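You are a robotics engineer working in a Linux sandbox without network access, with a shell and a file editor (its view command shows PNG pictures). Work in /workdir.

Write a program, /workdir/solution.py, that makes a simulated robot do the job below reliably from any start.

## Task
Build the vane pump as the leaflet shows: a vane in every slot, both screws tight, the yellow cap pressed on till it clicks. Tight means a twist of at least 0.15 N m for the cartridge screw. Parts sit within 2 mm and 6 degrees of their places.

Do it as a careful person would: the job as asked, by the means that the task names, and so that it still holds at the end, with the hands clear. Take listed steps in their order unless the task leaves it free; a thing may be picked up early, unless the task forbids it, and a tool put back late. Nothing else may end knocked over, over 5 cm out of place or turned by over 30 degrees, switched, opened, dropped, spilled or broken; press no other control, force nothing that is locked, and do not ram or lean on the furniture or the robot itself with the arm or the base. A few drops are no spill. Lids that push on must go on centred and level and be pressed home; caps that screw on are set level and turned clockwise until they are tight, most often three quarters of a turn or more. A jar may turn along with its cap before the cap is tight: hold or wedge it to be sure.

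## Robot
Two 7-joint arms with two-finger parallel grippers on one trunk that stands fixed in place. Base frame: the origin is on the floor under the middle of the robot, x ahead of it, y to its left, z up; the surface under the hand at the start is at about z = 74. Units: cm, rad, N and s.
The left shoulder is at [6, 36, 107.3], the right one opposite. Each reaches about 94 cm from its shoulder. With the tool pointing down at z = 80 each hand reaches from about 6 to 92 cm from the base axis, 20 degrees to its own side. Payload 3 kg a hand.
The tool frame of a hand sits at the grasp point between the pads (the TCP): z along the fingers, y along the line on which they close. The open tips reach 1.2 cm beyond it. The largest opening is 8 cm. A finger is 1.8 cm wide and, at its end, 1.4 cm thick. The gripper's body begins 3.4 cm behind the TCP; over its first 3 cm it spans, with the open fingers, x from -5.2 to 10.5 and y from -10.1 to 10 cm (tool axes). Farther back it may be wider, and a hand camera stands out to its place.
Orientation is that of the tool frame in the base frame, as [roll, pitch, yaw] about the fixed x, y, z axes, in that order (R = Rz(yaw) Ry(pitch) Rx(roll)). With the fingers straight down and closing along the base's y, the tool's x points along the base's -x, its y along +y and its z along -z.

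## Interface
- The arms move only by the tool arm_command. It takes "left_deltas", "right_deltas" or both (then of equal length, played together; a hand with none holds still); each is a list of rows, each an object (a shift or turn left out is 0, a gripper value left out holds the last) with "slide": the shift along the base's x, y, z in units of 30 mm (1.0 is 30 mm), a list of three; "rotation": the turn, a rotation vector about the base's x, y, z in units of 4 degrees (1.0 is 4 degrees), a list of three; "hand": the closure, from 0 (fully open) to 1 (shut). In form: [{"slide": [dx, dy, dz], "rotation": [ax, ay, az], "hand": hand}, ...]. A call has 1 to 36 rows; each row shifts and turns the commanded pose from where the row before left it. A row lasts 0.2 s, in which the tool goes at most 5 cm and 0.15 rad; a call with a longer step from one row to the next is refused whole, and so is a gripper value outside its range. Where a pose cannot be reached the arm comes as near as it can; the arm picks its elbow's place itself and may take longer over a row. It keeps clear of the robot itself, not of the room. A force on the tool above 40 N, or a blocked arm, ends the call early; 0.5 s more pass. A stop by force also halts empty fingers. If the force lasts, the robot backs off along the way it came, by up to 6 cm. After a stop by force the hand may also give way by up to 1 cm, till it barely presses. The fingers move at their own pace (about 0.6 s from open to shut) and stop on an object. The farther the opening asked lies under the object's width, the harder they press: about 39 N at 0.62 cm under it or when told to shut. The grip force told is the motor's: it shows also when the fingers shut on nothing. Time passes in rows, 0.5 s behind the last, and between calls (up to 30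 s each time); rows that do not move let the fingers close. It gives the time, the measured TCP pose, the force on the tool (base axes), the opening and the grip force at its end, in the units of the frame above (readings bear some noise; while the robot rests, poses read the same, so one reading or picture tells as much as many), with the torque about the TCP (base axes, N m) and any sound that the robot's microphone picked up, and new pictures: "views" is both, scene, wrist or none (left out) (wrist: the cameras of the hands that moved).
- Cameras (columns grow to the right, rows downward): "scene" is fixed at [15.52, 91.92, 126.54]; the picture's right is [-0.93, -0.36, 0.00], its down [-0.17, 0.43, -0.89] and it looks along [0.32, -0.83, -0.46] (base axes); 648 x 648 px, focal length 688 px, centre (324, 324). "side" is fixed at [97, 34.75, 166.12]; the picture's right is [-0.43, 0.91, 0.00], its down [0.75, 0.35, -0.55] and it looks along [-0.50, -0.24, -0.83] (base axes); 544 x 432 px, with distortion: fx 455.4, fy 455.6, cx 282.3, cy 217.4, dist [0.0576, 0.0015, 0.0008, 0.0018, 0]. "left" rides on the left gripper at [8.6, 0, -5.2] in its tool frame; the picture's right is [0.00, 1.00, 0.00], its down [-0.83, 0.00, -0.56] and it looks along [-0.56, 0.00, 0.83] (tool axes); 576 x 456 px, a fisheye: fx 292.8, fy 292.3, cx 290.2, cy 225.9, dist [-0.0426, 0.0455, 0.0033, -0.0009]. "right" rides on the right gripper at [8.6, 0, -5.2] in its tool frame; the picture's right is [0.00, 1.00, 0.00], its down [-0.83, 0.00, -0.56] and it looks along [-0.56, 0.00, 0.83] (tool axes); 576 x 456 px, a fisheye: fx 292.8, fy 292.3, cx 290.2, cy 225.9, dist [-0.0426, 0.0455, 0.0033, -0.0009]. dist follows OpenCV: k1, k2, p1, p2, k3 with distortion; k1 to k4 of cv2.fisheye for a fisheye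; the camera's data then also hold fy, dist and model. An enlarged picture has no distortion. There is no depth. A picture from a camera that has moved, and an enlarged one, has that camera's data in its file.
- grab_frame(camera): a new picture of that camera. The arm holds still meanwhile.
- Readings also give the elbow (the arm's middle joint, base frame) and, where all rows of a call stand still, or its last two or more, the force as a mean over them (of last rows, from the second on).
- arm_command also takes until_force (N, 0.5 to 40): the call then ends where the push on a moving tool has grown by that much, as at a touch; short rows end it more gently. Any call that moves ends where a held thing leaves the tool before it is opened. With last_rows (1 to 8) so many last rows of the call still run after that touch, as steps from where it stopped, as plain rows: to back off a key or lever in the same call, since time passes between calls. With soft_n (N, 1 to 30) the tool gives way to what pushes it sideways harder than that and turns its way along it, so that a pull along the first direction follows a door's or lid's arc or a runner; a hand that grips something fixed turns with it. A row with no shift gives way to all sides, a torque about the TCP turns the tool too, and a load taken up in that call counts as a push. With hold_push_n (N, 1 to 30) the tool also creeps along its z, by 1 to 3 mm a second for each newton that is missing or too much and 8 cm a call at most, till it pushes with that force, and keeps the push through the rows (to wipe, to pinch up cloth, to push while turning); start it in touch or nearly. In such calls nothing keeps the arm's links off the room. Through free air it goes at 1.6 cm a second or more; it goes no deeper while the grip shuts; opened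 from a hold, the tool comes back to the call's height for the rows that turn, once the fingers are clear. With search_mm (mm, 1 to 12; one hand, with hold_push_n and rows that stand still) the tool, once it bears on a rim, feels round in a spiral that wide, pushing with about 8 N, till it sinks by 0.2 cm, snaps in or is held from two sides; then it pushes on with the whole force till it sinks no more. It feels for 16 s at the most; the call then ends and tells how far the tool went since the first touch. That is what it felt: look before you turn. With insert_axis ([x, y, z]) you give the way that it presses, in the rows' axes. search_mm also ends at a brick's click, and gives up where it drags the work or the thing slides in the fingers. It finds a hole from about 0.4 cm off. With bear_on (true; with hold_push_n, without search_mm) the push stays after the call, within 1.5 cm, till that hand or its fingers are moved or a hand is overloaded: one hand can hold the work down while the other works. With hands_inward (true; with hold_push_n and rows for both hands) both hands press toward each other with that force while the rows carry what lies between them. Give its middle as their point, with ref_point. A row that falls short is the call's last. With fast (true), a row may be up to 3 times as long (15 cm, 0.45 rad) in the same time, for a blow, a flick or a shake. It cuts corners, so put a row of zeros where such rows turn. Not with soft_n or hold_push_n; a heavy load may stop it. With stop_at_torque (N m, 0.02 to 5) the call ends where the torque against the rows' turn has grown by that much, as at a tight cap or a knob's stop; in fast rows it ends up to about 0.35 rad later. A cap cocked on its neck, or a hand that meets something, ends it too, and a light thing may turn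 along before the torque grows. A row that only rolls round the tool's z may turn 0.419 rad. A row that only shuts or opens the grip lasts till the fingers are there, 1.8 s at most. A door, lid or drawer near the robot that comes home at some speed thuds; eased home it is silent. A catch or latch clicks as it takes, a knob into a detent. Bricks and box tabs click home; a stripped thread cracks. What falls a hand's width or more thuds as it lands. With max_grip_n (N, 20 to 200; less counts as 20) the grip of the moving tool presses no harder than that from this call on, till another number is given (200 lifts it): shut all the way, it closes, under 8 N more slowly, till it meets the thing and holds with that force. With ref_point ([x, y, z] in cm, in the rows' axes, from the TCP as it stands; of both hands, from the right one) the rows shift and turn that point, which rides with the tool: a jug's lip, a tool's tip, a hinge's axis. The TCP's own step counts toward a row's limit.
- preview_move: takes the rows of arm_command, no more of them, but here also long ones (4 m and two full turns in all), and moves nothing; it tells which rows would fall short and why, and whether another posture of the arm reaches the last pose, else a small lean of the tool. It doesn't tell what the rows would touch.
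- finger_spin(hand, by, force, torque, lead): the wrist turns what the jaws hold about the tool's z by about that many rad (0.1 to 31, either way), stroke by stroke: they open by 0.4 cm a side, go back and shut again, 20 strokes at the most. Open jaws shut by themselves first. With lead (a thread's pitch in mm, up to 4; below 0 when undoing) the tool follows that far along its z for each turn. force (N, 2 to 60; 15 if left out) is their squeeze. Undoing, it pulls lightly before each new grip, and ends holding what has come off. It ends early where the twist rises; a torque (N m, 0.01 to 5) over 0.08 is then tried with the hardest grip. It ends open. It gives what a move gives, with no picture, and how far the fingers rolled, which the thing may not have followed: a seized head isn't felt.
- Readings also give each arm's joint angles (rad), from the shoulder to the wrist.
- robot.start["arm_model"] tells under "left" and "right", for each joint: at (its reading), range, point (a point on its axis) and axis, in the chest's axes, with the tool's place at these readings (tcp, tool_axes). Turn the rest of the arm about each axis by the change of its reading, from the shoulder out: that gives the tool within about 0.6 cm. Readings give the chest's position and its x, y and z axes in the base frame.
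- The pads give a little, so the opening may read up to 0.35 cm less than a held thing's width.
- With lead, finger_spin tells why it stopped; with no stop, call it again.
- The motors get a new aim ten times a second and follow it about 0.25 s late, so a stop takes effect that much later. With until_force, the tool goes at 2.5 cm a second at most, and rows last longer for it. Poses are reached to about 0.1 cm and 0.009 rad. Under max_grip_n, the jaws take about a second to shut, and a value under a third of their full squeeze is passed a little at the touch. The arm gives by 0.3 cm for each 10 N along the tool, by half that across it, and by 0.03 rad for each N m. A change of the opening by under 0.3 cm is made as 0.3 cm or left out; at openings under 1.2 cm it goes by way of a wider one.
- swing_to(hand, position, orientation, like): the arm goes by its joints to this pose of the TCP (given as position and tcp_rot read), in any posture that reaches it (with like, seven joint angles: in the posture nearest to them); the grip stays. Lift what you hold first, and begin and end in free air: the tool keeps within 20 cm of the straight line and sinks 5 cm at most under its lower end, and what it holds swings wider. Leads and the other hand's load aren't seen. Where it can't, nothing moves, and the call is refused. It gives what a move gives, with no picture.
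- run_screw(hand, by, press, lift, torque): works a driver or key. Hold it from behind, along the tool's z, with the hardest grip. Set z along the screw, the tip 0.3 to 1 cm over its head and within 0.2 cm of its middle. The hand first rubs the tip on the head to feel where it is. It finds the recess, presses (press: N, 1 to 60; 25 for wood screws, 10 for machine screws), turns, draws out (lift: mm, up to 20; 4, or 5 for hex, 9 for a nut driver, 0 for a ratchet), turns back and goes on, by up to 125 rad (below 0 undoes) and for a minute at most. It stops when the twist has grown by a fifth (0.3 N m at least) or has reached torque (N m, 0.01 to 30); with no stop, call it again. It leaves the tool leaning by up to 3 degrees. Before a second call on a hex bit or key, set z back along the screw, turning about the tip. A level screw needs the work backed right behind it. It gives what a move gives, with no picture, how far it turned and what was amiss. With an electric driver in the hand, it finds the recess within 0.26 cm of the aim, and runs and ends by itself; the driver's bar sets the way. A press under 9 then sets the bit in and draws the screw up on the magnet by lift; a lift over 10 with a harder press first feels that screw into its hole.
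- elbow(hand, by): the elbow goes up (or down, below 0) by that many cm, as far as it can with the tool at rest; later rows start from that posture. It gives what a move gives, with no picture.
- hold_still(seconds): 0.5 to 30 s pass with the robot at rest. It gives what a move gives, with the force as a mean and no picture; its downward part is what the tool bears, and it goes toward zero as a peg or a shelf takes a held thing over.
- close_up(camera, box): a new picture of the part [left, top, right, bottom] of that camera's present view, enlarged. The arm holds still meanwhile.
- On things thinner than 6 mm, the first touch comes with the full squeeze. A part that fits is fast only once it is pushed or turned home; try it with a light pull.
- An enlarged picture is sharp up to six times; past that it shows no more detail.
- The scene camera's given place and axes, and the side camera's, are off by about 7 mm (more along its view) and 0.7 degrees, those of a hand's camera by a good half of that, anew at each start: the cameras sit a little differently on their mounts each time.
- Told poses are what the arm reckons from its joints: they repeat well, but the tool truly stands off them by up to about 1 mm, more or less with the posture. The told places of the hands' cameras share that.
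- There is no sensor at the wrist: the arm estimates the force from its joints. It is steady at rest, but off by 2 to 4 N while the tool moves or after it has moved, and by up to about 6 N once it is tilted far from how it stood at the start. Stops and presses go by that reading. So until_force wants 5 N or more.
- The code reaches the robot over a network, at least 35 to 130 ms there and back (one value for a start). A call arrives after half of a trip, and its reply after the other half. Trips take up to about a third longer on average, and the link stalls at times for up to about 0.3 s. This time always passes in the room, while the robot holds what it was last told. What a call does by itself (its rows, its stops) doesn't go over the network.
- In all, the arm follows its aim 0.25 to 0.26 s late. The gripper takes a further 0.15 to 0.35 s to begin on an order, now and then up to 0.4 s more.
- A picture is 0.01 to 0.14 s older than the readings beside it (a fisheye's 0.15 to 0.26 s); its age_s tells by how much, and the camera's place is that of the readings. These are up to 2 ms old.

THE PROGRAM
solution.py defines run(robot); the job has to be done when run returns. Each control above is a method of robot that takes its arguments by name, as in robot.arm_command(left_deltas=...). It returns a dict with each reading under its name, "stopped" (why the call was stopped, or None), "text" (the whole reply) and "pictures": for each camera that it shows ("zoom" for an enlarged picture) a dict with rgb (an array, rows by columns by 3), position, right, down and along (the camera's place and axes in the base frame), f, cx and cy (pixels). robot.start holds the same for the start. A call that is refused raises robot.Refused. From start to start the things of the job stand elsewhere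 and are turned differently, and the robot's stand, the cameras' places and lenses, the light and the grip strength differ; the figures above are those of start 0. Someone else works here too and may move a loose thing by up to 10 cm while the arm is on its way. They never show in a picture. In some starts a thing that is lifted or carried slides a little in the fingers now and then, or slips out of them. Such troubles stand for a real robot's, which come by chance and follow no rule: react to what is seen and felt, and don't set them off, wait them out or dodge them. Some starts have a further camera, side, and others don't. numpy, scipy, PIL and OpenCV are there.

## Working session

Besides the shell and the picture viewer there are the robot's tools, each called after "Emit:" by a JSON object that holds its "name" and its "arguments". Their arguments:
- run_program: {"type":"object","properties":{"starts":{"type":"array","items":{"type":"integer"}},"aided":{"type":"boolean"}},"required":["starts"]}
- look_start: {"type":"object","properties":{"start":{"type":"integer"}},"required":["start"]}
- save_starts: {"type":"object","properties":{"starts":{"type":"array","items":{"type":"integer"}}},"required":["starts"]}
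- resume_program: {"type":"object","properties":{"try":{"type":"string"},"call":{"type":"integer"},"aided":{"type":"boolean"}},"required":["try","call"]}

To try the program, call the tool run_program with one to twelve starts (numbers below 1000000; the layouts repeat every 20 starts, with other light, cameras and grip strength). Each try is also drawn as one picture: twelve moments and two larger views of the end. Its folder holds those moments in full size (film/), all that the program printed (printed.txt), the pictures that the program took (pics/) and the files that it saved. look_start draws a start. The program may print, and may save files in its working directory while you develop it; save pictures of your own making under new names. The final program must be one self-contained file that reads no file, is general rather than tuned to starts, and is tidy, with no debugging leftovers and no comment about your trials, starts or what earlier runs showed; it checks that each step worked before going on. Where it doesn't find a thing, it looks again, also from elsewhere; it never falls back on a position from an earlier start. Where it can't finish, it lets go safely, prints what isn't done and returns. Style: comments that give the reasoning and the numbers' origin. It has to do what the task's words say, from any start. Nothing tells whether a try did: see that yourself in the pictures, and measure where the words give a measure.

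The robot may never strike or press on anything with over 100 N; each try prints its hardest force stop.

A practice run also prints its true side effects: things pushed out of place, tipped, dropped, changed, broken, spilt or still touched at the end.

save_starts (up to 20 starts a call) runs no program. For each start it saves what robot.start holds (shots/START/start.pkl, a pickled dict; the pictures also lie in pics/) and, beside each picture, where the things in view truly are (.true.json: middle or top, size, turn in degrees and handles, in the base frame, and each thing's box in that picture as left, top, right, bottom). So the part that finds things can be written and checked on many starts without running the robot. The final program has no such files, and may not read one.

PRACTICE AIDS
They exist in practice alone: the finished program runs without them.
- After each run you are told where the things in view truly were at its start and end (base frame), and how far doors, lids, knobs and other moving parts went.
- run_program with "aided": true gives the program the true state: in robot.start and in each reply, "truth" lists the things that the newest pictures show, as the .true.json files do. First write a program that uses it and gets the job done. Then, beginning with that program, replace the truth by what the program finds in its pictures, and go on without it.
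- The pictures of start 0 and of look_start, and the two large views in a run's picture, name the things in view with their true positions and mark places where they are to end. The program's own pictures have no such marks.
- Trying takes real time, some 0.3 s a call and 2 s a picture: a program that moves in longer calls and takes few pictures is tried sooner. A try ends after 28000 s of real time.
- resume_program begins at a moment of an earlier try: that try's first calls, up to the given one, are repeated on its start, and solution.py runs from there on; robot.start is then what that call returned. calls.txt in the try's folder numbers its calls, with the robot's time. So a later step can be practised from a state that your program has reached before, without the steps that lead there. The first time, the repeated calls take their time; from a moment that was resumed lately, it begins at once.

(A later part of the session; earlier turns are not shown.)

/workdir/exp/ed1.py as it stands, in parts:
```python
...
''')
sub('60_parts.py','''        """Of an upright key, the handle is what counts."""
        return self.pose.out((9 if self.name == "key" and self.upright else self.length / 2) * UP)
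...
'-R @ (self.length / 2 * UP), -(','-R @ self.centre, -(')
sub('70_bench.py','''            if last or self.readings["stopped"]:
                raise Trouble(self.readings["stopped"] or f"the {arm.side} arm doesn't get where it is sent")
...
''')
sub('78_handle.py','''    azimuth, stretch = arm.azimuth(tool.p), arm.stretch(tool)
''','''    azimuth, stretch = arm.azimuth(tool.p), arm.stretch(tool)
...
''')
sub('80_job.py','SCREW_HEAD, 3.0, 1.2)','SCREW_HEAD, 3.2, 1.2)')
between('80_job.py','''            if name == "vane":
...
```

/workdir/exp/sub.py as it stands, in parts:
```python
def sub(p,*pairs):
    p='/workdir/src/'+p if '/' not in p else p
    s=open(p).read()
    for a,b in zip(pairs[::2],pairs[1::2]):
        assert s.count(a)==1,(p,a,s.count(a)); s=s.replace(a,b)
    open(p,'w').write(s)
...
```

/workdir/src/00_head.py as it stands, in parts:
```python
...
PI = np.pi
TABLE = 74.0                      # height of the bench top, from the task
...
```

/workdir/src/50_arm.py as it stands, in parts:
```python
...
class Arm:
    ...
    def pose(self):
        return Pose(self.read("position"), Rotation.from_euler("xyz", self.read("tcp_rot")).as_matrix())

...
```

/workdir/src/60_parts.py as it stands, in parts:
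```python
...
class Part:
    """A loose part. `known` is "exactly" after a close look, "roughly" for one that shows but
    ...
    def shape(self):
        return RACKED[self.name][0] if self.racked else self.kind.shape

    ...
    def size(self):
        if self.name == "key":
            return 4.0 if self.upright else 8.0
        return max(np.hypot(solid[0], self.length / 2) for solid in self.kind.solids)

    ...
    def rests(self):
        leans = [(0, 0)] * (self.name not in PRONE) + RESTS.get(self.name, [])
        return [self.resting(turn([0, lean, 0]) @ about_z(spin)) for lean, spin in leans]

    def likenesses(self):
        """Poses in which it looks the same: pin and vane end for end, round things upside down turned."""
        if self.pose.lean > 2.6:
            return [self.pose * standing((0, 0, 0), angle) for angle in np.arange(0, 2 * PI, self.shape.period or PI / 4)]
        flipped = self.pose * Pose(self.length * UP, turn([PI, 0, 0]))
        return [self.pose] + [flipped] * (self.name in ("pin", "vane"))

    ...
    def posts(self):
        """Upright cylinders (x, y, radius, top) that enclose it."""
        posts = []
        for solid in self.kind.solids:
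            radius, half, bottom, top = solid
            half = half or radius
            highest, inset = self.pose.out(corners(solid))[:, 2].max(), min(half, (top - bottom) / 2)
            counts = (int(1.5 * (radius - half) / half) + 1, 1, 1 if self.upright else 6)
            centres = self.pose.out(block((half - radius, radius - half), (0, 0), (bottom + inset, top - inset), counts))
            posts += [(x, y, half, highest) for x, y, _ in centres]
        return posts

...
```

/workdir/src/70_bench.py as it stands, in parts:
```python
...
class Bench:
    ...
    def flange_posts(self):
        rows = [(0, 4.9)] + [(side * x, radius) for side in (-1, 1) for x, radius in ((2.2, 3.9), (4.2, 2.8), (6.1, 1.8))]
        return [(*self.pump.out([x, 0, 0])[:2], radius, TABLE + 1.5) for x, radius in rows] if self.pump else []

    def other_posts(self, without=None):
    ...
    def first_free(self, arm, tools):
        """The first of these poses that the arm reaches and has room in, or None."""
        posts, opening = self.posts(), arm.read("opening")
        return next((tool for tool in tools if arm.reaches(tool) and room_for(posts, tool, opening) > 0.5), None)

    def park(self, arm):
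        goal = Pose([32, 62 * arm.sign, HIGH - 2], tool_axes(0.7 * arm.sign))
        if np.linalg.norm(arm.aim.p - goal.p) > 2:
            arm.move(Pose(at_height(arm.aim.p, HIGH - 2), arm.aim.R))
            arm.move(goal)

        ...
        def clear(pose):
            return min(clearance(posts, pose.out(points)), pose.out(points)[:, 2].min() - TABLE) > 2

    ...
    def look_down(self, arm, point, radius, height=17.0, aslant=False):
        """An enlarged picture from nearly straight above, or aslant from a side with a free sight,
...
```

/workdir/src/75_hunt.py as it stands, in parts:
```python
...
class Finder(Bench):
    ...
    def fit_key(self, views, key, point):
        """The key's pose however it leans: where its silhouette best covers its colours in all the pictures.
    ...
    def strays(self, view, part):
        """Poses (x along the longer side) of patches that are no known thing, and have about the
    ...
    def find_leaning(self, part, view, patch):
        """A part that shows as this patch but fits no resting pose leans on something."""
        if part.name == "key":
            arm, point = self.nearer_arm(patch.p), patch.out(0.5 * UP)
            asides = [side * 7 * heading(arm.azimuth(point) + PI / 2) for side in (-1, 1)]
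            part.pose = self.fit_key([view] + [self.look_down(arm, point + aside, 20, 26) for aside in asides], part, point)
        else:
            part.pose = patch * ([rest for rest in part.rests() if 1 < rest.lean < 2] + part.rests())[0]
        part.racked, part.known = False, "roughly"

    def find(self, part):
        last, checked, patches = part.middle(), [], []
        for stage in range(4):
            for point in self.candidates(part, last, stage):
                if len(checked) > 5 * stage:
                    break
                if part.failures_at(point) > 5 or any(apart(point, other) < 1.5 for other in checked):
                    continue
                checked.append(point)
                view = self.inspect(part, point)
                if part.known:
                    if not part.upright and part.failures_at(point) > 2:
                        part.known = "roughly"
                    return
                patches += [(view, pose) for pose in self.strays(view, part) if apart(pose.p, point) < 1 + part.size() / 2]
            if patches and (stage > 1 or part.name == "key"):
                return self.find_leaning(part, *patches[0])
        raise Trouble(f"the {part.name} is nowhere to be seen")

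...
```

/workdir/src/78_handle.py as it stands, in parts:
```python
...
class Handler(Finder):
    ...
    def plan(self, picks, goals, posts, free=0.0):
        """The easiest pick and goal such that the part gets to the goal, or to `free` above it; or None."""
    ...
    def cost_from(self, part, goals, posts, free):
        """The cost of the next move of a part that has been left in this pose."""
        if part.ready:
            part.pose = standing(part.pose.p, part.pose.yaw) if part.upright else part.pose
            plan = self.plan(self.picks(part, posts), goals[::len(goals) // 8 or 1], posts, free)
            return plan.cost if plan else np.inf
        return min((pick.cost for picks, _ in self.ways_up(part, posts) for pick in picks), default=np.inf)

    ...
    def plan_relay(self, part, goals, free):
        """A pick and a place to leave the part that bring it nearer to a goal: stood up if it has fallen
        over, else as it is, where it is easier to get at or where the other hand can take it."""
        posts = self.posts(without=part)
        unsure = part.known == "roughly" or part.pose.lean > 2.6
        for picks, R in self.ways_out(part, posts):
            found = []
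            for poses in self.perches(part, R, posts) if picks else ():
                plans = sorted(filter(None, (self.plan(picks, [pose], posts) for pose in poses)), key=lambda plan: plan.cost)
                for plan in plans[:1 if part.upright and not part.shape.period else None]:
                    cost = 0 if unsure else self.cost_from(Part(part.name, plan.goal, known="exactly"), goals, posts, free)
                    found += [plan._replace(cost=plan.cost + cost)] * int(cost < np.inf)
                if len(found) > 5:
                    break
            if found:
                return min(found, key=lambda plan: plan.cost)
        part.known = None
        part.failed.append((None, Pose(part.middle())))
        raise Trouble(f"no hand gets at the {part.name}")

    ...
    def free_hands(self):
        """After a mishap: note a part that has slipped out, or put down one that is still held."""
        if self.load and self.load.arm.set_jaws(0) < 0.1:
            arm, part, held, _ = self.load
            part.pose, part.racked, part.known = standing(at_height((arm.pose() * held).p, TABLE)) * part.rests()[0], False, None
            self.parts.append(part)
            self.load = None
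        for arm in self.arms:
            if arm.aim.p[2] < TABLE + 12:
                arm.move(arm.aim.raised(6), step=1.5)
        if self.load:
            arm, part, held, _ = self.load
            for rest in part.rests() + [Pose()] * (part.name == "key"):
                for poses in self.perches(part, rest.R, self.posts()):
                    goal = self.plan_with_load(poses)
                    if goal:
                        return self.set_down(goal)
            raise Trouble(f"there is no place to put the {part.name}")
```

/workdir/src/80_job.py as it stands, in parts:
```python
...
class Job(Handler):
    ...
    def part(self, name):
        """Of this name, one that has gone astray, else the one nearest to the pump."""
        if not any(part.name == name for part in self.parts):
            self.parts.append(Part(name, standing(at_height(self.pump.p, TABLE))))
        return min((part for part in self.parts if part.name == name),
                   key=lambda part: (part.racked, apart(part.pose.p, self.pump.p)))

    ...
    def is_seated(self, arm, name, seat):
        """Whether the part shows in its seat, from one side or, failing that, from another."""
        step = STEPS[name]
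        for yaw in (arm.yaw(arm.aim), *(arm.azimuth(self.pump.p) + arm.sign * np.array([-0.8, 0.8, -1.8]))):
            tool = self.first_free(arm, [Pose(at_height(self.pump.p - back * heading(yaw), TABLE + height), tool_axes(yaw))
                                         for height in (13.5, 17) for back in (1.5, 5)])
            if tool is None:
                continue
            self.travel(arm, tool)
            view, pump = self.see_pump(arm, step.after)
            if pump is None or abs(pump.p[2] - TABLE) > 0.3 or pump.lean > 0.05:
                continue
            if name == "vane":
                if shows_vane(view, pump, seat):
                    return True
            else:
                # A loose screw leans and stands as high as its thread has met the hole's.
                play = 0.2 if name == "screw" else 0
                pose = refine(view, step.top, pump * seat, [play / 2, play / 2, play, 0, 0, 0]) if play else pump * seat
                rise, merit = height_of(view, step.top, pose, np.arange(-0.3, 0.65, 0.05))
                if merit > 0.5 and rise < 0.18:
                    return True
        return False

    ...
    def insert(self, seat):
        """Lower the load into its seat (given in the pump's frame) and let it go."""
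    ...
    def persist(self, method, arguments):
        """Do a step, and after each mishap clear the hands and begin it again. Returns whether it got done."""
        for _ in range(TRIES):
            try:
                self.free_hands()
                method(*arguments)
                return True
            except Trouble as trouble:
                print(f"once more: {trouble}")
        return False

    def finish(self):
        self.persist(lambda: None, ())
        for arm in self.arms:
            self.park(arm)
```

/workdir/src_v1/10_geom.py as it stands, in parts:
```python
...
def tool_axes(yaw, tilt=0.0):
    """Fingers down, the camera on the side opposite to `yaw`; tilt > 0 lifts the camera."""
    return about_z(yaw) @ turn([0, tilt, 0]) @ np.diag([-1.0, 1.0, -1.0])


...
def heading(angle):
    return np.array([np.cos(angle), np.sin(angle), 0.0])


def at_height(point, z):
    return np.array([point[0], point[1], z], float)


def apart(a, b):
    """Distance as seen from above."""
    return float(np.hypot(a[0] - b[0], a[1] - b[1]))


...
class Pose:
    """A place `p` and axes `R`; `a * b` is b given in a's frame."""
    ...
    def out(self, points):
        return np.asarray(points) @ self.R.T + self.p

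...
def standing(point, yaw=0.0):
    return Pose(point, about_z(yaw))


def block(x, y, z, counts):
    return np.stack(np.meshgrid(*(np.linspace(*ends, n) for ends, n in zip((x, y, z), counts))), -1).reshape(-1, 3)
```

```bash
cd /workdir && cat exp/sub.py && cat exp/drop.py && cat exp/dev.py && cat src/50_arm.py
```

```text
def sub(p,*pairs):
    p='/workdir/src/'+p if '/' not in p else p
    s=open(p).read()
    for a,b in zip(pairs[::2],pairs[1::2]):
        assert s.count(a)==1,(p,a,s.count(a)); s=s.replace(a,b)
    open(p,'w').write(s)
def between(p,a,b,new):
    p='/workdir/src/'+p if '/' not in p else p
    s=open(p).read(); i=s.index(a); j=s.index(b,i+1) if b else len(s); open(p,'w').write(s[:i]+new+s[j:])
# deliberate drops, to practise the recovery
DROP=dict(rng=None,plan=None,seen={},job=None); PV,PO=.3,.7
def _take(j,p):
    if DROP['rng'] is None: DROP['rng']=np.random.default_rng(int(abs(j.pump.p[0]*1e4))+NC[0])
    r=DROP['rng']; n=DROP['seen'][id(p.part)]=DROP['seen'].get(id(p.part),0)+1; DROP['job']=j
    DROP['plan']=('lift' if r.random()<.45 else 'carry') if r.random()<((PV if p.part.name=='vane' else PO) if n==1 else .1) else None
before(Job,'take',_take)
_play=Arm.play
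def play(a,rows,**k):
    j=DROP['job']; pl=DROP['plan']
    if pl and j.load and j.load.arm is a and len(rows)>=4 and (pl=='lift' or not k.get('until_force')):
        DROP['plan']=None; o=1-min(j.load.width+1.2,8)/8
        if pl=='lift': i=3
        else: i=int(DROP['rng'].integers(0,max(1,min(len(rows)-2,10))))
        rows=[dict(r) for r in rows[:i+3]]; rows[i]['hand']=o
        _play(a,rows+[{}]*(pl=='lift')); p=a.pose().p; r=_play(a,[{},{},{'hand':1}]); r=_play(a,[{'hand':1}])
        out('DROP',pl,j.load.part.name,p); a.readings['stopped']='dev drop'; return {**r,'stopped':'dev drop'}
    return _play(a,rows,**k)
Arm.play=play


# ======== development hooks
import pickle, time, base64, traceback, zlib
np.set_printoptions(precision=2,suppress=True,linewidth=200)
_print=print
def print(*a,**k):
    if not str(a[0]).startswith('once more'): _print(*a,**k)
LOG=[]; NC=[0]; T0=time.time()
def out(*a): print(f'[{NC[0]}]',*a,file=open('out.txt','a'))
class Spy:
    def __init__(s,r): s._r=r; s.start=r.start; s.Refused=r.Refused
    def __getattr__(s,n):
        f=getattr(s._r,n)
        def g(**k):
            NC[0]+=1; r=f(**k)
            if 'truth' in r: TRUTH[:]=r['truth']['things'] if isinstance(r['truth'],dict) else r['truth']
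            return r
        return g
TRUTH=[]
def fp(p): return f"{p.p} y{np.degrees(p.yaw):.1f} l{np.degrees(p.lean):.1f}"
def hook(owner,name,after):
    f=owner[name] if isinstance(owner,dict) else getattr(owner,name)
    def g(*a,**k):
        r=f(*a,**k); after(r,*a,**k); return r
    owner.__setitem__(name,g) if isinstance(owner,dict) else setattr(owner,name,g)
def _call(r,a,control,**k):
    if control in('close_up','grab_frame') or control=='hold_still' and k['seconds']==.5: return
    p=a.pose(); rows=k.get(a.side+'_deltas',[])
    opt={x:y for x,y in k.items() if not x.endswith('_deltas')}
    ex=[x for x in r['text'].split('\n') if not x.startswith(('left','right','chest','time_s','stopped','stops so far'))]
    out(f"   {a.side[0]} {control[:4]} n{len(rows)} {opt or ''} t={r['time_s']} p={p.p} e={p.p-a.aim.p} r={np.round(1000*turn_between(a.aim.R,p.R)).astype(int)} F={a.read('ft_force')} Tz={a.read('ft_torque')[2]} o={a.read('opening')} g={a.read('gripper_force')}"+(f" STOP {r['stopped'][:150]}" if r['stopped'] else '')+(f" >>{ex}" if ex else ''))
def _view(v,a,pic):
    v.n=NC[0]; LOG.append(dict(n=NC[0],tag='',h=a.side,pose=(v.tool.p,v.tool.R),pic={k:x for k,x in pic.items() if k!='rgb'},open=v.opening,mount=a.mount.copy(),fits=[]))
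    v.log=LOG[-1]
def sname(sh): return next((k for k,x in globals().items() if x is sh),'?')
def _loc(r,v,sh,g,*a,**k):
    v.log['fits'].append((sname(sh),(g.p,g.R),(r[0].p,r[0].R),r[1])); out(f" locate#{v.n} {sname(sh)} {fp(r[0])} d={r[0].p-g.p} q={r[1]:.2f}")
def _hgt(r,v,sh,g,hs):
    p=g.raised(r[0]); v.log['fits'].append((sname(sh),(g.p,g.R),(p.p,p.R),r[1])); out(f" height#{v.n} {sname(sh)} rise={r[0]:.2f} q={r[1]:.2f}")
def _guess(r,v,part,q,c): out(f"  guess#{v.n} {part.name} racked={part.racked} mid={part.middle()} lean={np.degrees(part.pose.lean):.0f} q={q:.2f} cover={c:.2f}")
hook(Arm,'call',_call); hook(Arm,'view',_view); hook(globals(),'locate',_loc); hook(globals(),'height_of',_hgt); hook(globals(),'overlap',lambda r,v,p: _guess(0,v,p,0,r))
hook(Job,'strays',lambda r,j,v,p: out(f' strays#{v.n}',[tuple(np.round(x.p[:2],1).tolist()) for x in r]))
hook(Job,'find',lambda r,j,p: out(' found',p.name,p.known,'racked' if p.racked else '',fp(p.pose)))
hook(Job,'is_seated',lambda r,j,a,n,s: out(' seated',n,r))
hook(Job,'measure_hold',lambda r,j: j.load.part.name=='key' and out(' key hold',r,j.load.held.p,round(float(np.arcsin(j.load.held.R[0,2])),3)))
def before(owner,name,f):
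    g=getattr(owner,name)
    def h(*a,**k): f(*a,**k); return g(*a,**k)
    setattr(owner,name,h)
def tl(t): return np.arcsin(t.R[2,0])
before(Job,'take',lambda j,p: out(' take',p.part.name,p.part.known,p.arm.side,f"cost {p.cost:.1f} yaw {p.arm.yaw(p.grip.tool):.2f} tilt {tl(p.grip.tool):.2f} w {p.grip.width:.2f}"))
before(Job,'set_down',lambda j,g: out(' set_down',fp(g),f"tilt {tl(g*j.load.held.inverse()):.2f}"))
hook(globals(),'fit_mount',lambda r,vs,*a: out(' mount',np.round(vs[0].mount[:3],2),np.round(1000*vs[0].mount[3:]),fp(r[0]),round(r[1],3)))
hook(globals(),'sort_out',lambda r,*a: out(' stock',' '.join(f"{s.kind}({s.pose.p[0]:.1f},{s.pose.p[1]:.1f}){s.score:.2f}" for s in r)))
hook(globals(),'find_leaflet',lambda r,*a: out(' leaflet',r and fp(r)))
_ti=Trouble.__init__
def _t(s,*a): _ti(s,*a); out('TROUBLE',*a)
Trouble.__init__=_t
def pk(x):
    if isinstance(x,Pose): return ('Pose',x.p,x.R)
    if isinstance(x,Part): return ('Part',{k:pk(v) for k,v in x.__dict__.items() if k!='kind'})
    if isinstance(x,(list,tuple)): return ('L' if isinstance(x,list) else 'T',[pk(v) for v in x])
    return ('V',x)
def up(x):
    if x[0]=='Pose': return Pose(x[1],x[2])
    if x[0]=='Part':
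        p=Part.__new__(Part); p.__dict__.update({k:up(v) for k,v in x[1].items()}); p.kind=KINDS[p.name]; return p
    if x[0]=='Spot': return Spot(*[up(v) for v in x[1]])
    if x[0] in'LT': return (list if x[0]=='L' else tuple)(up(v) for v in x[1])
    return x[1]
STATES={}
def snap(job,i):
    d={k:pk(v) for k,v in job.__dict__.items() if k not in('readings','arms','views','load')}
    STATES[i]=pickle.dumps(dict(call=NC[0],i=i,job=d,readings={k:v for k,v in job.readings.items() if k not in('pictures','truth')},arms=[(a.mount.copy(),a.aim.p,a.aim.R,a.lens and {**a.lens,'rgb':a.lens['rgb'].shape}) for a in job.arms]))
def restore(robot,blob):
    S=pickle.loads(zlib.decompress(base64.b64decode(blob))); robot.start={**S['readings'],**{k:v for k,v in robot.start.items() if k.startswith(('left_','right_'))}}
    job=Job(robot); job.__dict__.update({k:up(v) for k,v in S['job'].items()}); NC[0]=S['call']
    for a,(m,p,R,l) in zip(job.arms,S['arms']): a.mount[:]=m; a.aim=Pose(p,R); a.lens=l and {**l,'rgb':np.zeros(l['rgb'],np.uint8)}
    return job,S['i']
def run(robot):
    robot=Spy(robot)
    job,first=restore(robot,RESUME) if RESUME else (Job(robot),0)
    try:
        if EXPERIMENT: return EXPERIMENT(job)
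        for i,st in list(enumerate(job.steps()))[first:LAST]:
            snap(job,i); out(f'=== step {i}',st[0],f"sim {job.readings['time_s']} real {time.time()-T0:.0f}")
            if not job.persist(*st[1:]): out('GAVE UP'); print('GAVE UP',i,st[0]); break
        else: snap(job,i+1)
        out('=== END',f"sim {job.readings['time_s']} real {time.time()-T0:.0f}")
        if LAST is None and hasattr(job,'finish'): job.finish()
    except Exception:
        out('CRASH',traceback.format_exc()[-900:]); print('FAILED',traceback.format_exc()[-200:])
    finally:
        pickle.dump(LOG,open('log.pkl','wb')); pickle.dump({k:zlib.compress(v) for k,v in STATES.items()},open('states.pkl','wb'))
RESUME=None; EXPERIMENT=None; LAST=None


# ---------------------------------------------------------------- an arm

class Trouble(Exception):
    """A step didn't go as it should; it can be tried again after a fresh look."""


def hand_points(opening):
    """Points on the fingers and on the rest of the hand, in tool axes. The sizes are the task's,
    split up as a side view of the hand shows them."""
    profile = [(0, TIP), (0.7, TIP), (1.4, TIP), (1.4, 0.3), (1.35, -0.6), (1.8, -1.2), (2.2, -1.8), (2.5, -2.3)]
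    fingers = [(x, side * (opening / 2 + out), z) for out, z in profile
               for x in (-0.9, -0.45, 0, 0.45, 0.9) for side in (-1, 1)]
    return np.array(fingers), HAND


HAND = np.vstack([block((-2.4, 2.4), (-10.2, 10.2), (-11, -3.4), (4, 15, 3)),        # palm
                  block((-5.2, -3), (-1.8, 1.8), (-8.5, -4.3), (2, 3, 3)),           # box on its back
                  block((7.4, 9.8), (-1.8, 1.8), (-5.1, -5.1), (2, 3, 1)),           # camera's face
                  block((8, 11.2), (-1.8, 1.8), (-9, -7.5), (3, 3, 2)),              # its back
                  block((3.5, 5.5), (-1, 1), (-7, -7), (2, 2, 1)),                   # its bracket
                  block((-4.5, 4.5), (-9.5, 9.5), (-16, -12), (3, 7, 2)),            # flange and buttons
                  block((-6, 6), (-6, 6), (-30, -18), (4, 4, 4))])                   # wrist


class Arm:
    def __init__(self, robot, readings, side):
        self.robot, self.readings, self.side = robot, readings, side
        self.sign = 1 if side == "left" else -1
        self.shoulder = np.array([6, 36 * self.sign, 107.3])
        self.mount = np.zeros(6)
        self.lens, self.rested, self.heard = None, False, ""
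        self.missed = []              # poses that it fell short of
        self.aim = self.pose()        # rows count from the pose last commanded, not from the one reached

    def read(self, name):
        return self.readings[f"{self.side}_{name}"]

    def pose(self):
        return Pose(self.read("position"), Rotation.from_euler("xyz", self.read("tcp_rot")).as_matrix())

    def azimuth(self, point):
        return float(np.arctan2(*(point - self.shoulder)[1::-1]))

    def yaw(self, pose):
        """The tool's yaw counted as the last joint must go: its 328 degrees lie 45 off centre."""
        middle = self.azimuth(pose.p - 20 * pose.R[:, 2]) - self.sign * PI / 4
        return middle + wrap(np.arctan2(-pose.R[0, 1], pose.R[1, 1]) - middle)

    def stretch(self, pose):
        """From the shoulder to the wrist, which lies 20.7 cm behind the TCP and 8.8 cm aside
        (from the arm's model). The arm is straight at 71.9 cm."""
        behind = pose.p - 20.7 * pose.R[:, 2] - self.shoulder
        along = behind @ pose.R[:, 2]
        return float(np.hypot(along, np.sqrt(behind @ behind - along ** 2) - 8.8))

    def wrist_bend(self, pose):
        """Joint 6 with the elbow up: the angle from forearm to fingers. It ends at -0.58 rad. By the
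        arm's model the links are 32.7 and 39.3 cm long, and the forearm's axis is 0.21 rad off its line."""
        behind = pose.p - 20.7 * pose.R[:, 2] - self.shoulder
        out = np.hypot(*behind[:2])
        tilt = np.arctan2(pose.R[:2, 2] @ behind[:2] / out, -pose.R[2, 2])
        x, z = out - 8.8 * np.cos(tilt), behind[2] - 8.8 * np.sin(tilt)
        corner = np.arccos(min((x * x + z * z + 39.3 ** 2 - 32.7 ** 2) / (2 * 39.3 * np.hypot(x, z)), 1))
        return PI / 2 - (corner + 0.21 - np.arctan2(z, x)) - tilt

    def reaches(self, pose):
        off_centre = self.yaw(pose) - self.azimuth(pose.p - 20 * pose.R[:, 2]) + self.sign * PI / 4
        slant = PI - pose.lean
        return 18 < self.stretch(pose) < 70.3 and abs(off_centre) < 2.65 - 0.3 * slant and self.wrist_bend(pose) > -0.52

    def track(self, start, goal, step):
        """Poses from start to goal, at most `step` cm and 0.14 rad apart. The way curves round the
        shoulder: a straight one may pass so near to it that the elbow can't fold enough."""
        ends = np.array([(apart(pose.p, self.shoulder), self.azimuth(pose.p), pose.p[2]) for pose in (start, goal)])
        length = np.linalg.norm((ends[1] - ends[0]) * [1, ends[:, 0].max(), 1])
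        yaws = self.yaw(start), self.yaw(goal)
        leans = [about_z(-yaw) @ pose.R for yaw, pose in zip(yaws, (start, goal))]
        tilting = turn_between(*leans)
        angle = np.hypot(yaws[1] - yaws[0], np.linalg.norm(tilting))
        count, poses = int(np.ceil(max(length / step, angle / 0.14, 1))), []
        for t in np.arange(1, count + 1) / count:
            radius, azimuth, z = ends[0] + t * (ends[1] - ends[0])
            poses.append(Pose(at_height(self.shoulder + radius * heading(azimuth), z),
                              about_z(yaws[0] + t * (yaws[1] - yaws[0])) @ turn(t * tilting) @ leans[0]))
        return poses

    def call(self, control, **arguments):
        try:
            reply = getattr(self.robot, control)(**arguments)
        except self.robot.Refused as refusal:
            self.aim = self.pose()
            raise Trouble(f"{control} was refused: {refusal}")
        self.readings.update(reply)
        self.heard += str(reply.get("heard", ""))
        self.rested = control != "arm_command"
        return reply

    def play(self, rows, **options):
        for first in range(0, len(rows), 36):
            reply = self.call("arm_command", **{f"{self.side}_deltas": rows[first:first + 36]}, **options)
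            if reply["stopped"]:
                break
        return reply

    def move(self, *goals, step=4.5, opening=None, **options):
        """Go through the goals. Returns whether the last was reached with no stop."""
        rows = []
        for goal in goals:
            for pose in self.track(self.aim, goal, step):
                rows.append({"slide": ((pose.p - self.aim.p) / 3).tolist(),
                             "rotation": (np.degrees(turn_between(self.aim.R, pose.R)) / 4).tolist()})
                self.aim = pose
        if opening is not None:
            rows[0]["hand"] = 1 - opening / 8
        stopped = self.play(rows, **options)["stopped"]
        now = self.pose()
        miss, skew = np.linalg.norm(now.p - self.aim.p), np.linalg.norm(turn_between(now.R, self.aim.R))
        if stopped or miss > 0.25 or skew > 0.02:
            self.aim = now
        return not stopped and miss < 0.6 and skew < 0.05

    def settle(self, goal, within=0.035, point=(0, 0, 0)):
        """The joints stick by up to a millimetre at the tool; small extra steps take most of it out.
        What counts is where `point` (tool axes) gets."""
        for _ in range(4):
            now = self.pose()
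            miss, skew = goal.out(point) - now.out(point), turn_between(now.R, goal.R)
            if np.hypot(*miss[:2]) < within and np.linalg.norm(skew) < 0.008:
                break
            self.aim = Pose(goal.p - 0.8 * (goal.p - now.p), turn(-0.8 * skew) @ goal.R)
            self.move(goal)

    def set_jaws(self, opening):
        self.play([{"hand": 1 - opening / 8}])
        return self.read("opening")

    def rest(self):
        """A picture is up to 0.26 s old, so one taken right after a move shows the end of the move."""
        if not self.rested:
            self.call("hold_still", seconds=0.5)

    def view(self, picture):
        return View(picture, self.pose(), self.mount, self.read("opening"))

    def look_round(self):
        self.rest()
        self.lens = self.call("grab_frame", camera=self.side)["pictures"][self.side]
        return self.view(self.lens)

    def look(self, point, radius):
        """An enlarged picture of what lies within `radius` of a point."""
        self.rest()
        ray = (self.pose() * Pose(CAMERA.p + self.mount[:3], CAMERA.R)).into(point)
        height, width = self.lens["rgb"].shape[:2]
        # Under a sixth of the picture's width, enlarging shows no more.
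        half = int(np.clip(self.lens["f"] * np.arctan(radius / np.linalg.norm(ray)), width / 12, height / 2 - 1))
        u, v = np.clip(pixels(self.lens, ray), half, [width - half, height - half]).astype(int).tolist()
        reply = self.call("close_up", camera=self.side, box=[u - half, v - half, u + half, v + half])
        return self.view(reply["pictures"]["zoom"])
```

```bash
cd /workdir && cp -r src /tmp/src_before_tidy && python3 - <<'E'
import sys; sys.path.insert(0,'exp')
from sub import *
sub('60_parts.py',
'''            return [self.pose * standing((0, 0, 0), angle) for angle in np.arange(0, 2 * PI, self.shape.period or PI / 4)]
''','''            angles = np.arange(0, 2 * PI, self.shape.period or PI / 4)
            return [self.pose * standing((0, 0, 0), angle) for angle in angles]
''',
'''            centres = self.pose.out(block((half - radius, radius - half), (0, 0), (bottom + inset, top - inset), counts))
            posts += [(x, y, half, highest) for x, y, _ in centres]
''','''            centres = block((half - radius, radius - half), (0, 0), (bottom + inset, top - inset), counts)
            posts += [(x, y, half, highest) for x, y, _ in self.pose.out(centres)]
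''')
sub('70_bench.py',
'''        rows = [(0, 4.9)] + [(side * x, radius) for side in (-1, 1) for x, radius in ((2.2, 3.9), (4.2, 2.8), (6.1, 1.8))]
''','''        rows = [(0, 4.9)]
        rows += [(side * x, radius) for side in (-1, 1) for x, radius in ((2.2, 3.9), (4.2, 2.8), (6.1, 1.8))]
''')
sub('75_hunt.py',
'''            part.pose = self.fit_key([view] + [self.look_down(arm, point + aside, 20, 26) for aside in asides], part, point)
''','''            views = [view] + [self.look_down(arm, point + aside, 20, 26) for aside in asides]
            part.pose = self.fit_key(views, part, point)
''',
'''                patches += [(view, pose) for pose in self.strays(view, part) if apart(pose.p, point) < 1 + part.size() / 2]
''','''                patches += [(view, pose) for pose in self.strays(view, part)
                            if apart(pose.p, point) < 1 + part.size() / 2]
''')
sub('78_handle.py',
'''                plans = sorted(filter(None, (self.plan(picks, [pose], posts) for pose in poses)), key=lambda plan: plan.cost)
''','''                plans = sorted(filter(None, (self.plan(picks, [pose], posts) for pose in poses)),
                               key=lambda plan: plan.cost)
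''',
'''                    cost = 0 if unsure else self.cost_from(Part(part.name, plan.goal, known="exactly"), goals, posts, free)
''','''                    left = Part(part.name, plan.goal, known="exactly")
                    cost = 0 if unsure else self.cost_from(left, goals, posts, free)
''',
'''            part.pose, part.racked, part.known = standing(at_height((arm.pose() * held).p, TABLE)) * part.rests()[0], False, None
''','''            part.pose = standing(at_height((arm.pose() * held).p, TABLE)) * part.rests()[0]
            part.racked, part.known = False, None
''')
sub('80_job.py',
'''            tool = self.first_free(arm, [Pose(at_height(self.pump.p - back * heading(yaw), TABLE + height), tool_axes(yaw))
                                         for height in (13.5, 17) for back in (1.5, 5)])
''','''            places = [at_height(self.pump.p - back * heading(yaw), TABLE + height)
                      for height in (13.5, 17) for back in (1.5, 5)]
            tool = self.first_free(arm, [Pose(place, tool_axes(yaw)) for place in places])
''',
'''            except Trouble as trouble:
''','''            except (Trouble, ValueError, cv2.error) as trouble:       # the last two: a fit with too little to go on
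''',
'''        self.persist(lambda: None, ())
        for arm in self.arms:
            self.park(arm)
''','''        """Put down what may still be held, and take both hands clear."""
        for arm in self.arms:
            self.persist(self.park, (arm,))
''')
E
cat src/10_geom.py src/20_shapes.py
```

```text
# ---------------------------------------------------------------- geometry

def turn(vector):
    return Rotation.from_rotvec(vector).as_matrix()


def turn_between(a, b):
    """The rotation vector (base axes) that takes orientation a to b."""
    return Rotation.from_matrix(b @ a.T).as_rotvec()


def about_z(angle):
    return turn([0, 0, angle])


def tool_axes(yaw, tilt=0.0):
    """Fingers down, the camera on the side opposite to `yaw`; tilt > 0 lifts the camera."""
    return about_z(yaw) @ turn([0, tilt, 0]) @ np.diag([-1.0, 1.0, -1.0])


def wrap(angle, period=2 * PI):
    return (angle + period / 2) % period - period / 2


def heading(angle):
    return np.array([np.cos(angle), np.sin(angle), 0.0])


def at_height(point, z):
    return np.array([point[0], point[1], z], float)


def apart(a, b):
    """Distance as seen from above."""
    return float(np.hypot(a[0] - b[0], a[1] - b[1]))


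def polar(radius, degrees, z=0.0):
    return radius * heading(np.radians(degrees)) + z * UP


class Pose:
    """A place `p` and axes `R`; `a * b` is b given in a's frame."""

    def __init__(self, p=(0, 0, 0), R=np.eye(3)):
        self.p, self.R = np.array(p, float), R

    def __mul__(self, other):
        return Pose(self.out(other.p), self.R @ other.R)

    def inverse(self):
        return Pose(-self.p @ self.R, self.R.T)

    def out(self, points):
        return np.asarray(points) @ self.R.T + self.p

    def into(self, points):
        return (np.asarray(points) - self.p) @ self.R

    def raised(self, height):
        return Pose(self.p + height * UP, self.R)

    @property
    def yaw(self):
        return float(np.arctan2(self.R[1, 0], self.R[0, 0]))

    @property
    def lean(self):
        return float(np.arccos(np.clip(self.R[2, 2], -1, 1)))


def standing(point, yaw=0.0):
    return Pose(point, about_z(yaw))


def block(x, y, z, counts):
    return np.stack(np.meshgrid(*(np.linspace(*ends, n) for ends, n in zip((x, y, z), counts))), -1).reshape(-1, 3)


# ---------------------------------------------------------------- the parts' shapes
# Sizes are in cm, measured on enlarged pictures of the parts. A part's frame has its origin in
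# the middle of its foot, z up and x along the long axis of the pump's flange. An edge is a row
# of points, each with its direction. Rims are given where the top face meets the chamfer.

def arc(radius, z, count, centre=(0, 0), start=0.0, end=2 * PI):
    a = start + (np.arange(count) + 0.5) / count * (end - start)
    return np.stack([centre[0] + radius * np.cos(a), centre[1] + radius * np.sin(a), z + 0 * a,
                     -np.sin(a), np.cos(a), 0 * a], axis=1)


def line(a, b, count):
    a, b = np.array(a, float), np.array(b, float)
    t = (np.arange(count)[:, None] + 0.8) / (count + 0.6)
    return np.hstack([a + t * (b - a), np.tile((b - a) / np.linalg.norm(b - a), (count, 1))])


def placed(edges, pose):
    return np.hstack([pose.out(edges[:, :3]), edges[:, 3:] @ pose.R.T])


class Shape:
    """What a camera sees of a part: fixed edges, and the outlines of its round pieces.

    rounds are cylinders (radius, z0, z1) about z; boxes are (hx, hy, z0, z1). Both hide
    what lies behind them. period is the turn about z after which the part looks the same.
    """

    def __init__(self, edges=(), rounds=(), boxes=(), outlined=False, period=0.0):
        self.edges, self.rounds, self.boxes = list(edges), rounds, boxes
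        self.outlined, self.period = outlined, period

    def contains(self, points):
        r, z = np.hypot(points[..., 0], points[..., 1]), points[..., 2]
        inside = np.zeros(z.shape, bool)
        for radius, z0, z1 in self.rounds:
            inside |= (r < radius - 0.02) & (z > z0 + 0.02) & (z < z1 - 0.02)
        for hx, hy, z0, z1 in self.boxes:
            inside |= ((abs(points[..., 0]) < hx - 0.01) & (abs(points[..., 1]) < hy - 0.01)
                       & (z > z0) & (z < z1 - 0.01))
        return inside

    def seen(self, view, pose):
        """The edges that this view shows of the part at `pose`, in the part's frame."""
        eye = pose.into(view.camera().p)
        edges = list(self.edges)
        for radius, z0, z1 in self.rounds if self.outlined else ():
            side, away = np.arctan2(eye[1], eye[0]), np.hypot(eye[0], eye[1])
            if away > 1.5 * radius:
                for a in side + np.arccos(radius / away) * np.array([-1, 1]):
                    foot = radius * heading(a)
                    edges.append(line(foot + z0 * UP, foot + z1 * UP, int(2 + 5 * (z1 - z0))))
        edges = np.vstack(edges)
        rays = eye - edges[:, :3]
        rays /= np.linalg.norm(rays, axis=1, keepdims=True)
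        track = edges[:, None, :3] + rays[:, None] * np.geomspace(0.1, 9, 40)[:, None]
        hidden = self.contains(track) | view.in_fingers(pose.out(track))
        return edges[~hidden.any(axis=1) & view.shows(pose.out(edges[:, :3]))]


BOLT_CIRCLE = 3.6
PIN_ANGLES, SCREW_ANGLES = (66, 246), (114, 294)      # the leaflet's pins go in the wider holes
FACE = 3.6                                            # the body's top face over its foot
THICK = 2.2                                           # height of ring, rotor, vanes and plate
DISC = 0.78                                           # the plate's disc, round its hub
PIN_LONG, BUSH_TALL, CAP_TALL = 3.8, 2.0, 1.2
SHANK, HEAD = 4.0, 0.8                                # M8 x 40 socket screws


def bolt_holes(z, pin_radius, screw_radius):
    return [arc(radius, z, 12, polar(BOLT_CIRCLE, a))
            for radius, angles in ((pin_radius, PIN_ANGLES), (screw_radius, SCREW_ANGLES))
            for a in angles]


def ports(z, inner, outer, half, angles):
    edges = []
    for a in angles:
        edges += [arc(r, z, 5, (0, 0), *np.radians([a - half, a + half])) for r in (inner, outer)]
        edges += [line(polar(inner, b, z), polar(outer, b, z), 2) for b in (a - half, a + half)]
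    return edges


def rotor_slots(z):
    one = np.vstack([line((1.345, y, z), (2.6, y, z), 4) for y in (-0.304, 0.304)]
                    + [line((1.345, -0.3, z), (1.345, 0.3, z), 2), arc(2.625, z, 4, (0, 0), 0.15, 0.48)])
    return [placed(one, standing((0, 0, 0), k * PI / 5)) for k in range(10)]


def rotor_bore(z):
    return ([arc(0.92, z, 10, (0, 0), a - 0.8, a + 0.8) for a in (0, PI)]
            + [line((-0.55, y, z), (0.55, y, z), 10) for y in (-0.72, 0.72)])


def ring_top(z):
    oval = arc(1, z, 48) * [3.245, 2.868, 1, 3.245, 2.868, 1]
    return [arc(4.355, z, 48), oval] + bolt_holes(z, 0.503, 0.503)


def rectangle(hx, hy, z, counts):
    return ([line((-hx, y, z), (hx, y, z), counts[0]) for y in (-hy, hy)]
            + [line((x, -hy, z), (x, hy, z), counts[1]) for x in (-hx, hx)])


def handle():
    """The key's T-handle: a box of 7.6 x 1.6 x 2 cm with 4 mm chamfers, 8 cm over its tip."""
    edges = rectangle(3.4, 0.4, 10, (14, 3)) + rectangle(3.4, 0.4, 8, (14, 3))
    corners = [(3.4, 0.8), (3.8, 0.4), (3.8, -0.4), (3.4, -0.8)]
    corners += [(-x, -y) for x, y in corners]
    for a, b in zip(corners, corners[1:] + corners[:1]):
        edges += [line((*a, z), (*b, z), int(2 + 1.8 * apart(a, b))) for z in (8.4, 9.6)]
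        edges.append(line((*a, 8.4), (*a, 9.6), 3))
    return edges


SHAFT = [(0.87, FACE, 5.7), (0.5, 5.7, 7.8)]          # with two flats up to 5.7, then round
SHAFT_TOP = arc(0.444, 7.8, 12)
BODY = Shape([arc(4.45, FACE, 48), SHAFT_TOP] + bolt_holes(FACE, 0.48, 0.42)
             + ports(FACE, 2.115, 2.6, 16.8, (45, 135, 225, 315)), SHAFT, period=PI)
RING = Shape(ring_top(THICK), period=PI)
ROTOR = Shape(rotor_slots(THICK) + rotor_bore(THICK), period=PI)
PLATE = Shape([arc(4.39, DISC, 48), arc(1.72, THICK, 24), arc(1.013, THICK, 20)]
              + bolt_holes(DISC, 0.479, 0.479), [(1.75, DISC, THICK)], period=PI)
BUSH_TOP = Shape([arc(1.27, BUSH_TALL, 32), arc(0.635, BUSH_TALL, 20)])
BUSH = Shape(BUSH_TOP.edges + [arc(1.3, BUSH_TALL - 0.25, 16), arc(0.87, 0, 24), arc(0.6, 0, 16)],
             [(0.88, 0, BUSH_TALL - 0.25), (1.3, BUSH_TALL - 0.25, BUSH_TALL)], outlined=True)
CAP = Shape([arc(2.14, CAP_TALL - 0.08, 40), arc(2.14, 0, 40)], [(2.14, 0, CAP_TALL - 0.08)], outlined=True)
PIN = Shape([arc(0.28, PIN_LONG, 12), arc(0.4, PIN_LONG - 0.12, 12), arc(0.4, 0.12, 12), arc(0.28, 0, 12)],
            [(0.4, 0.12, PIN_LONG - 0.12)], outlined=True)
PIN_IN_HOLE = Shape([arc(0.28, PIN_LONG, 16), arc(0.4, PIN_LONG - 0.12, 16)],
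                    [(0.4, 1.9, PIN_LONG - 0.12)], outlined=True)
VANE_TOP = rectangle(0.56, 0.15, THICK, (8, 6)) + rectangle(0.6, 0.2, THICK - 0.05, (8, 6))
VANE_IN_RACK = Shape(VANE_TOP, boxes=[(0.6, 0.2, 0, THICK - 0.05)], period=PI)
VANE = Shape(VANE_TOP + rectangle(0.6, 0.2, 0.05, (8, 8))
             + [line((x, y, 0), (x, y, THICK), 8) for x in (-0.57, 0.57) for y in (-0.2, 0.2)],
             boxes=[(0.56, 0.2, 0.05, THICK - 0.05)], period=PI)
SCREW = Shape([arc(0.62, SHANK + HEAD, 20), arc(0.65, SHANK, 20), arc(0.25, 0, 10)],
              [(0.38, 0.3, SHANK), (0.65, SHANK, SHANK + HEAD)], outlined=True)
SCREW_HEAD = Shape(SCREW.edges[:2], SCREW.rounds[1:], outlined=True)
HANDLE = [(3.4, 0.4, 8.02, 9.98), (3.4, 0.79, 8.4, 9.6), (3.6, 0.6, 8.3, 9.7), (3.79, 0.4, 8.4, 9.6)]
KEY_IN_HOLE = Shape(handle(), boxes=HANDLE, period=PI)
KEY = Shape(handle() + [arc(0.3, 0, 12), arc(0.65, 6.95, 16)], [(0.32, 0, 6.85), (0.65, 6.95, 8)], HANDLE,
            outlined=True, period=PI)

# The pump as it looks from above at its stages, in the body's frame.
PUMP_WITH_RING = Shape(ring_top(FACE + THICK) + [SHAFT_TOP], SHAFT, period=PI)
PUMP_WITH_ROTOR = Shape(rotor_slots(FACE + THICK) + [SHAFT_TOP], SHAFT, period=PI)
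DECK = FACE + THICK + DISC                            # the plate's disc, on which the screws bear
PUMP_WITH_PLATE = Shape([arc(4.39, DECK, 48), arc(1.72, FACE + 2 * THICK, 24)] + bolt_holes(DECK, 0.479, 0.479),
                        [(1.75, DECK, FACE + 2 * THICK)], period=PI)
PUMP_CLOSED = Shape([arc(4.39, DECK, 48)] + bolt_holes(DECK, 0.479, 0.479)[:2], [(2.14, DECK, 8.7)], period=PI)
```

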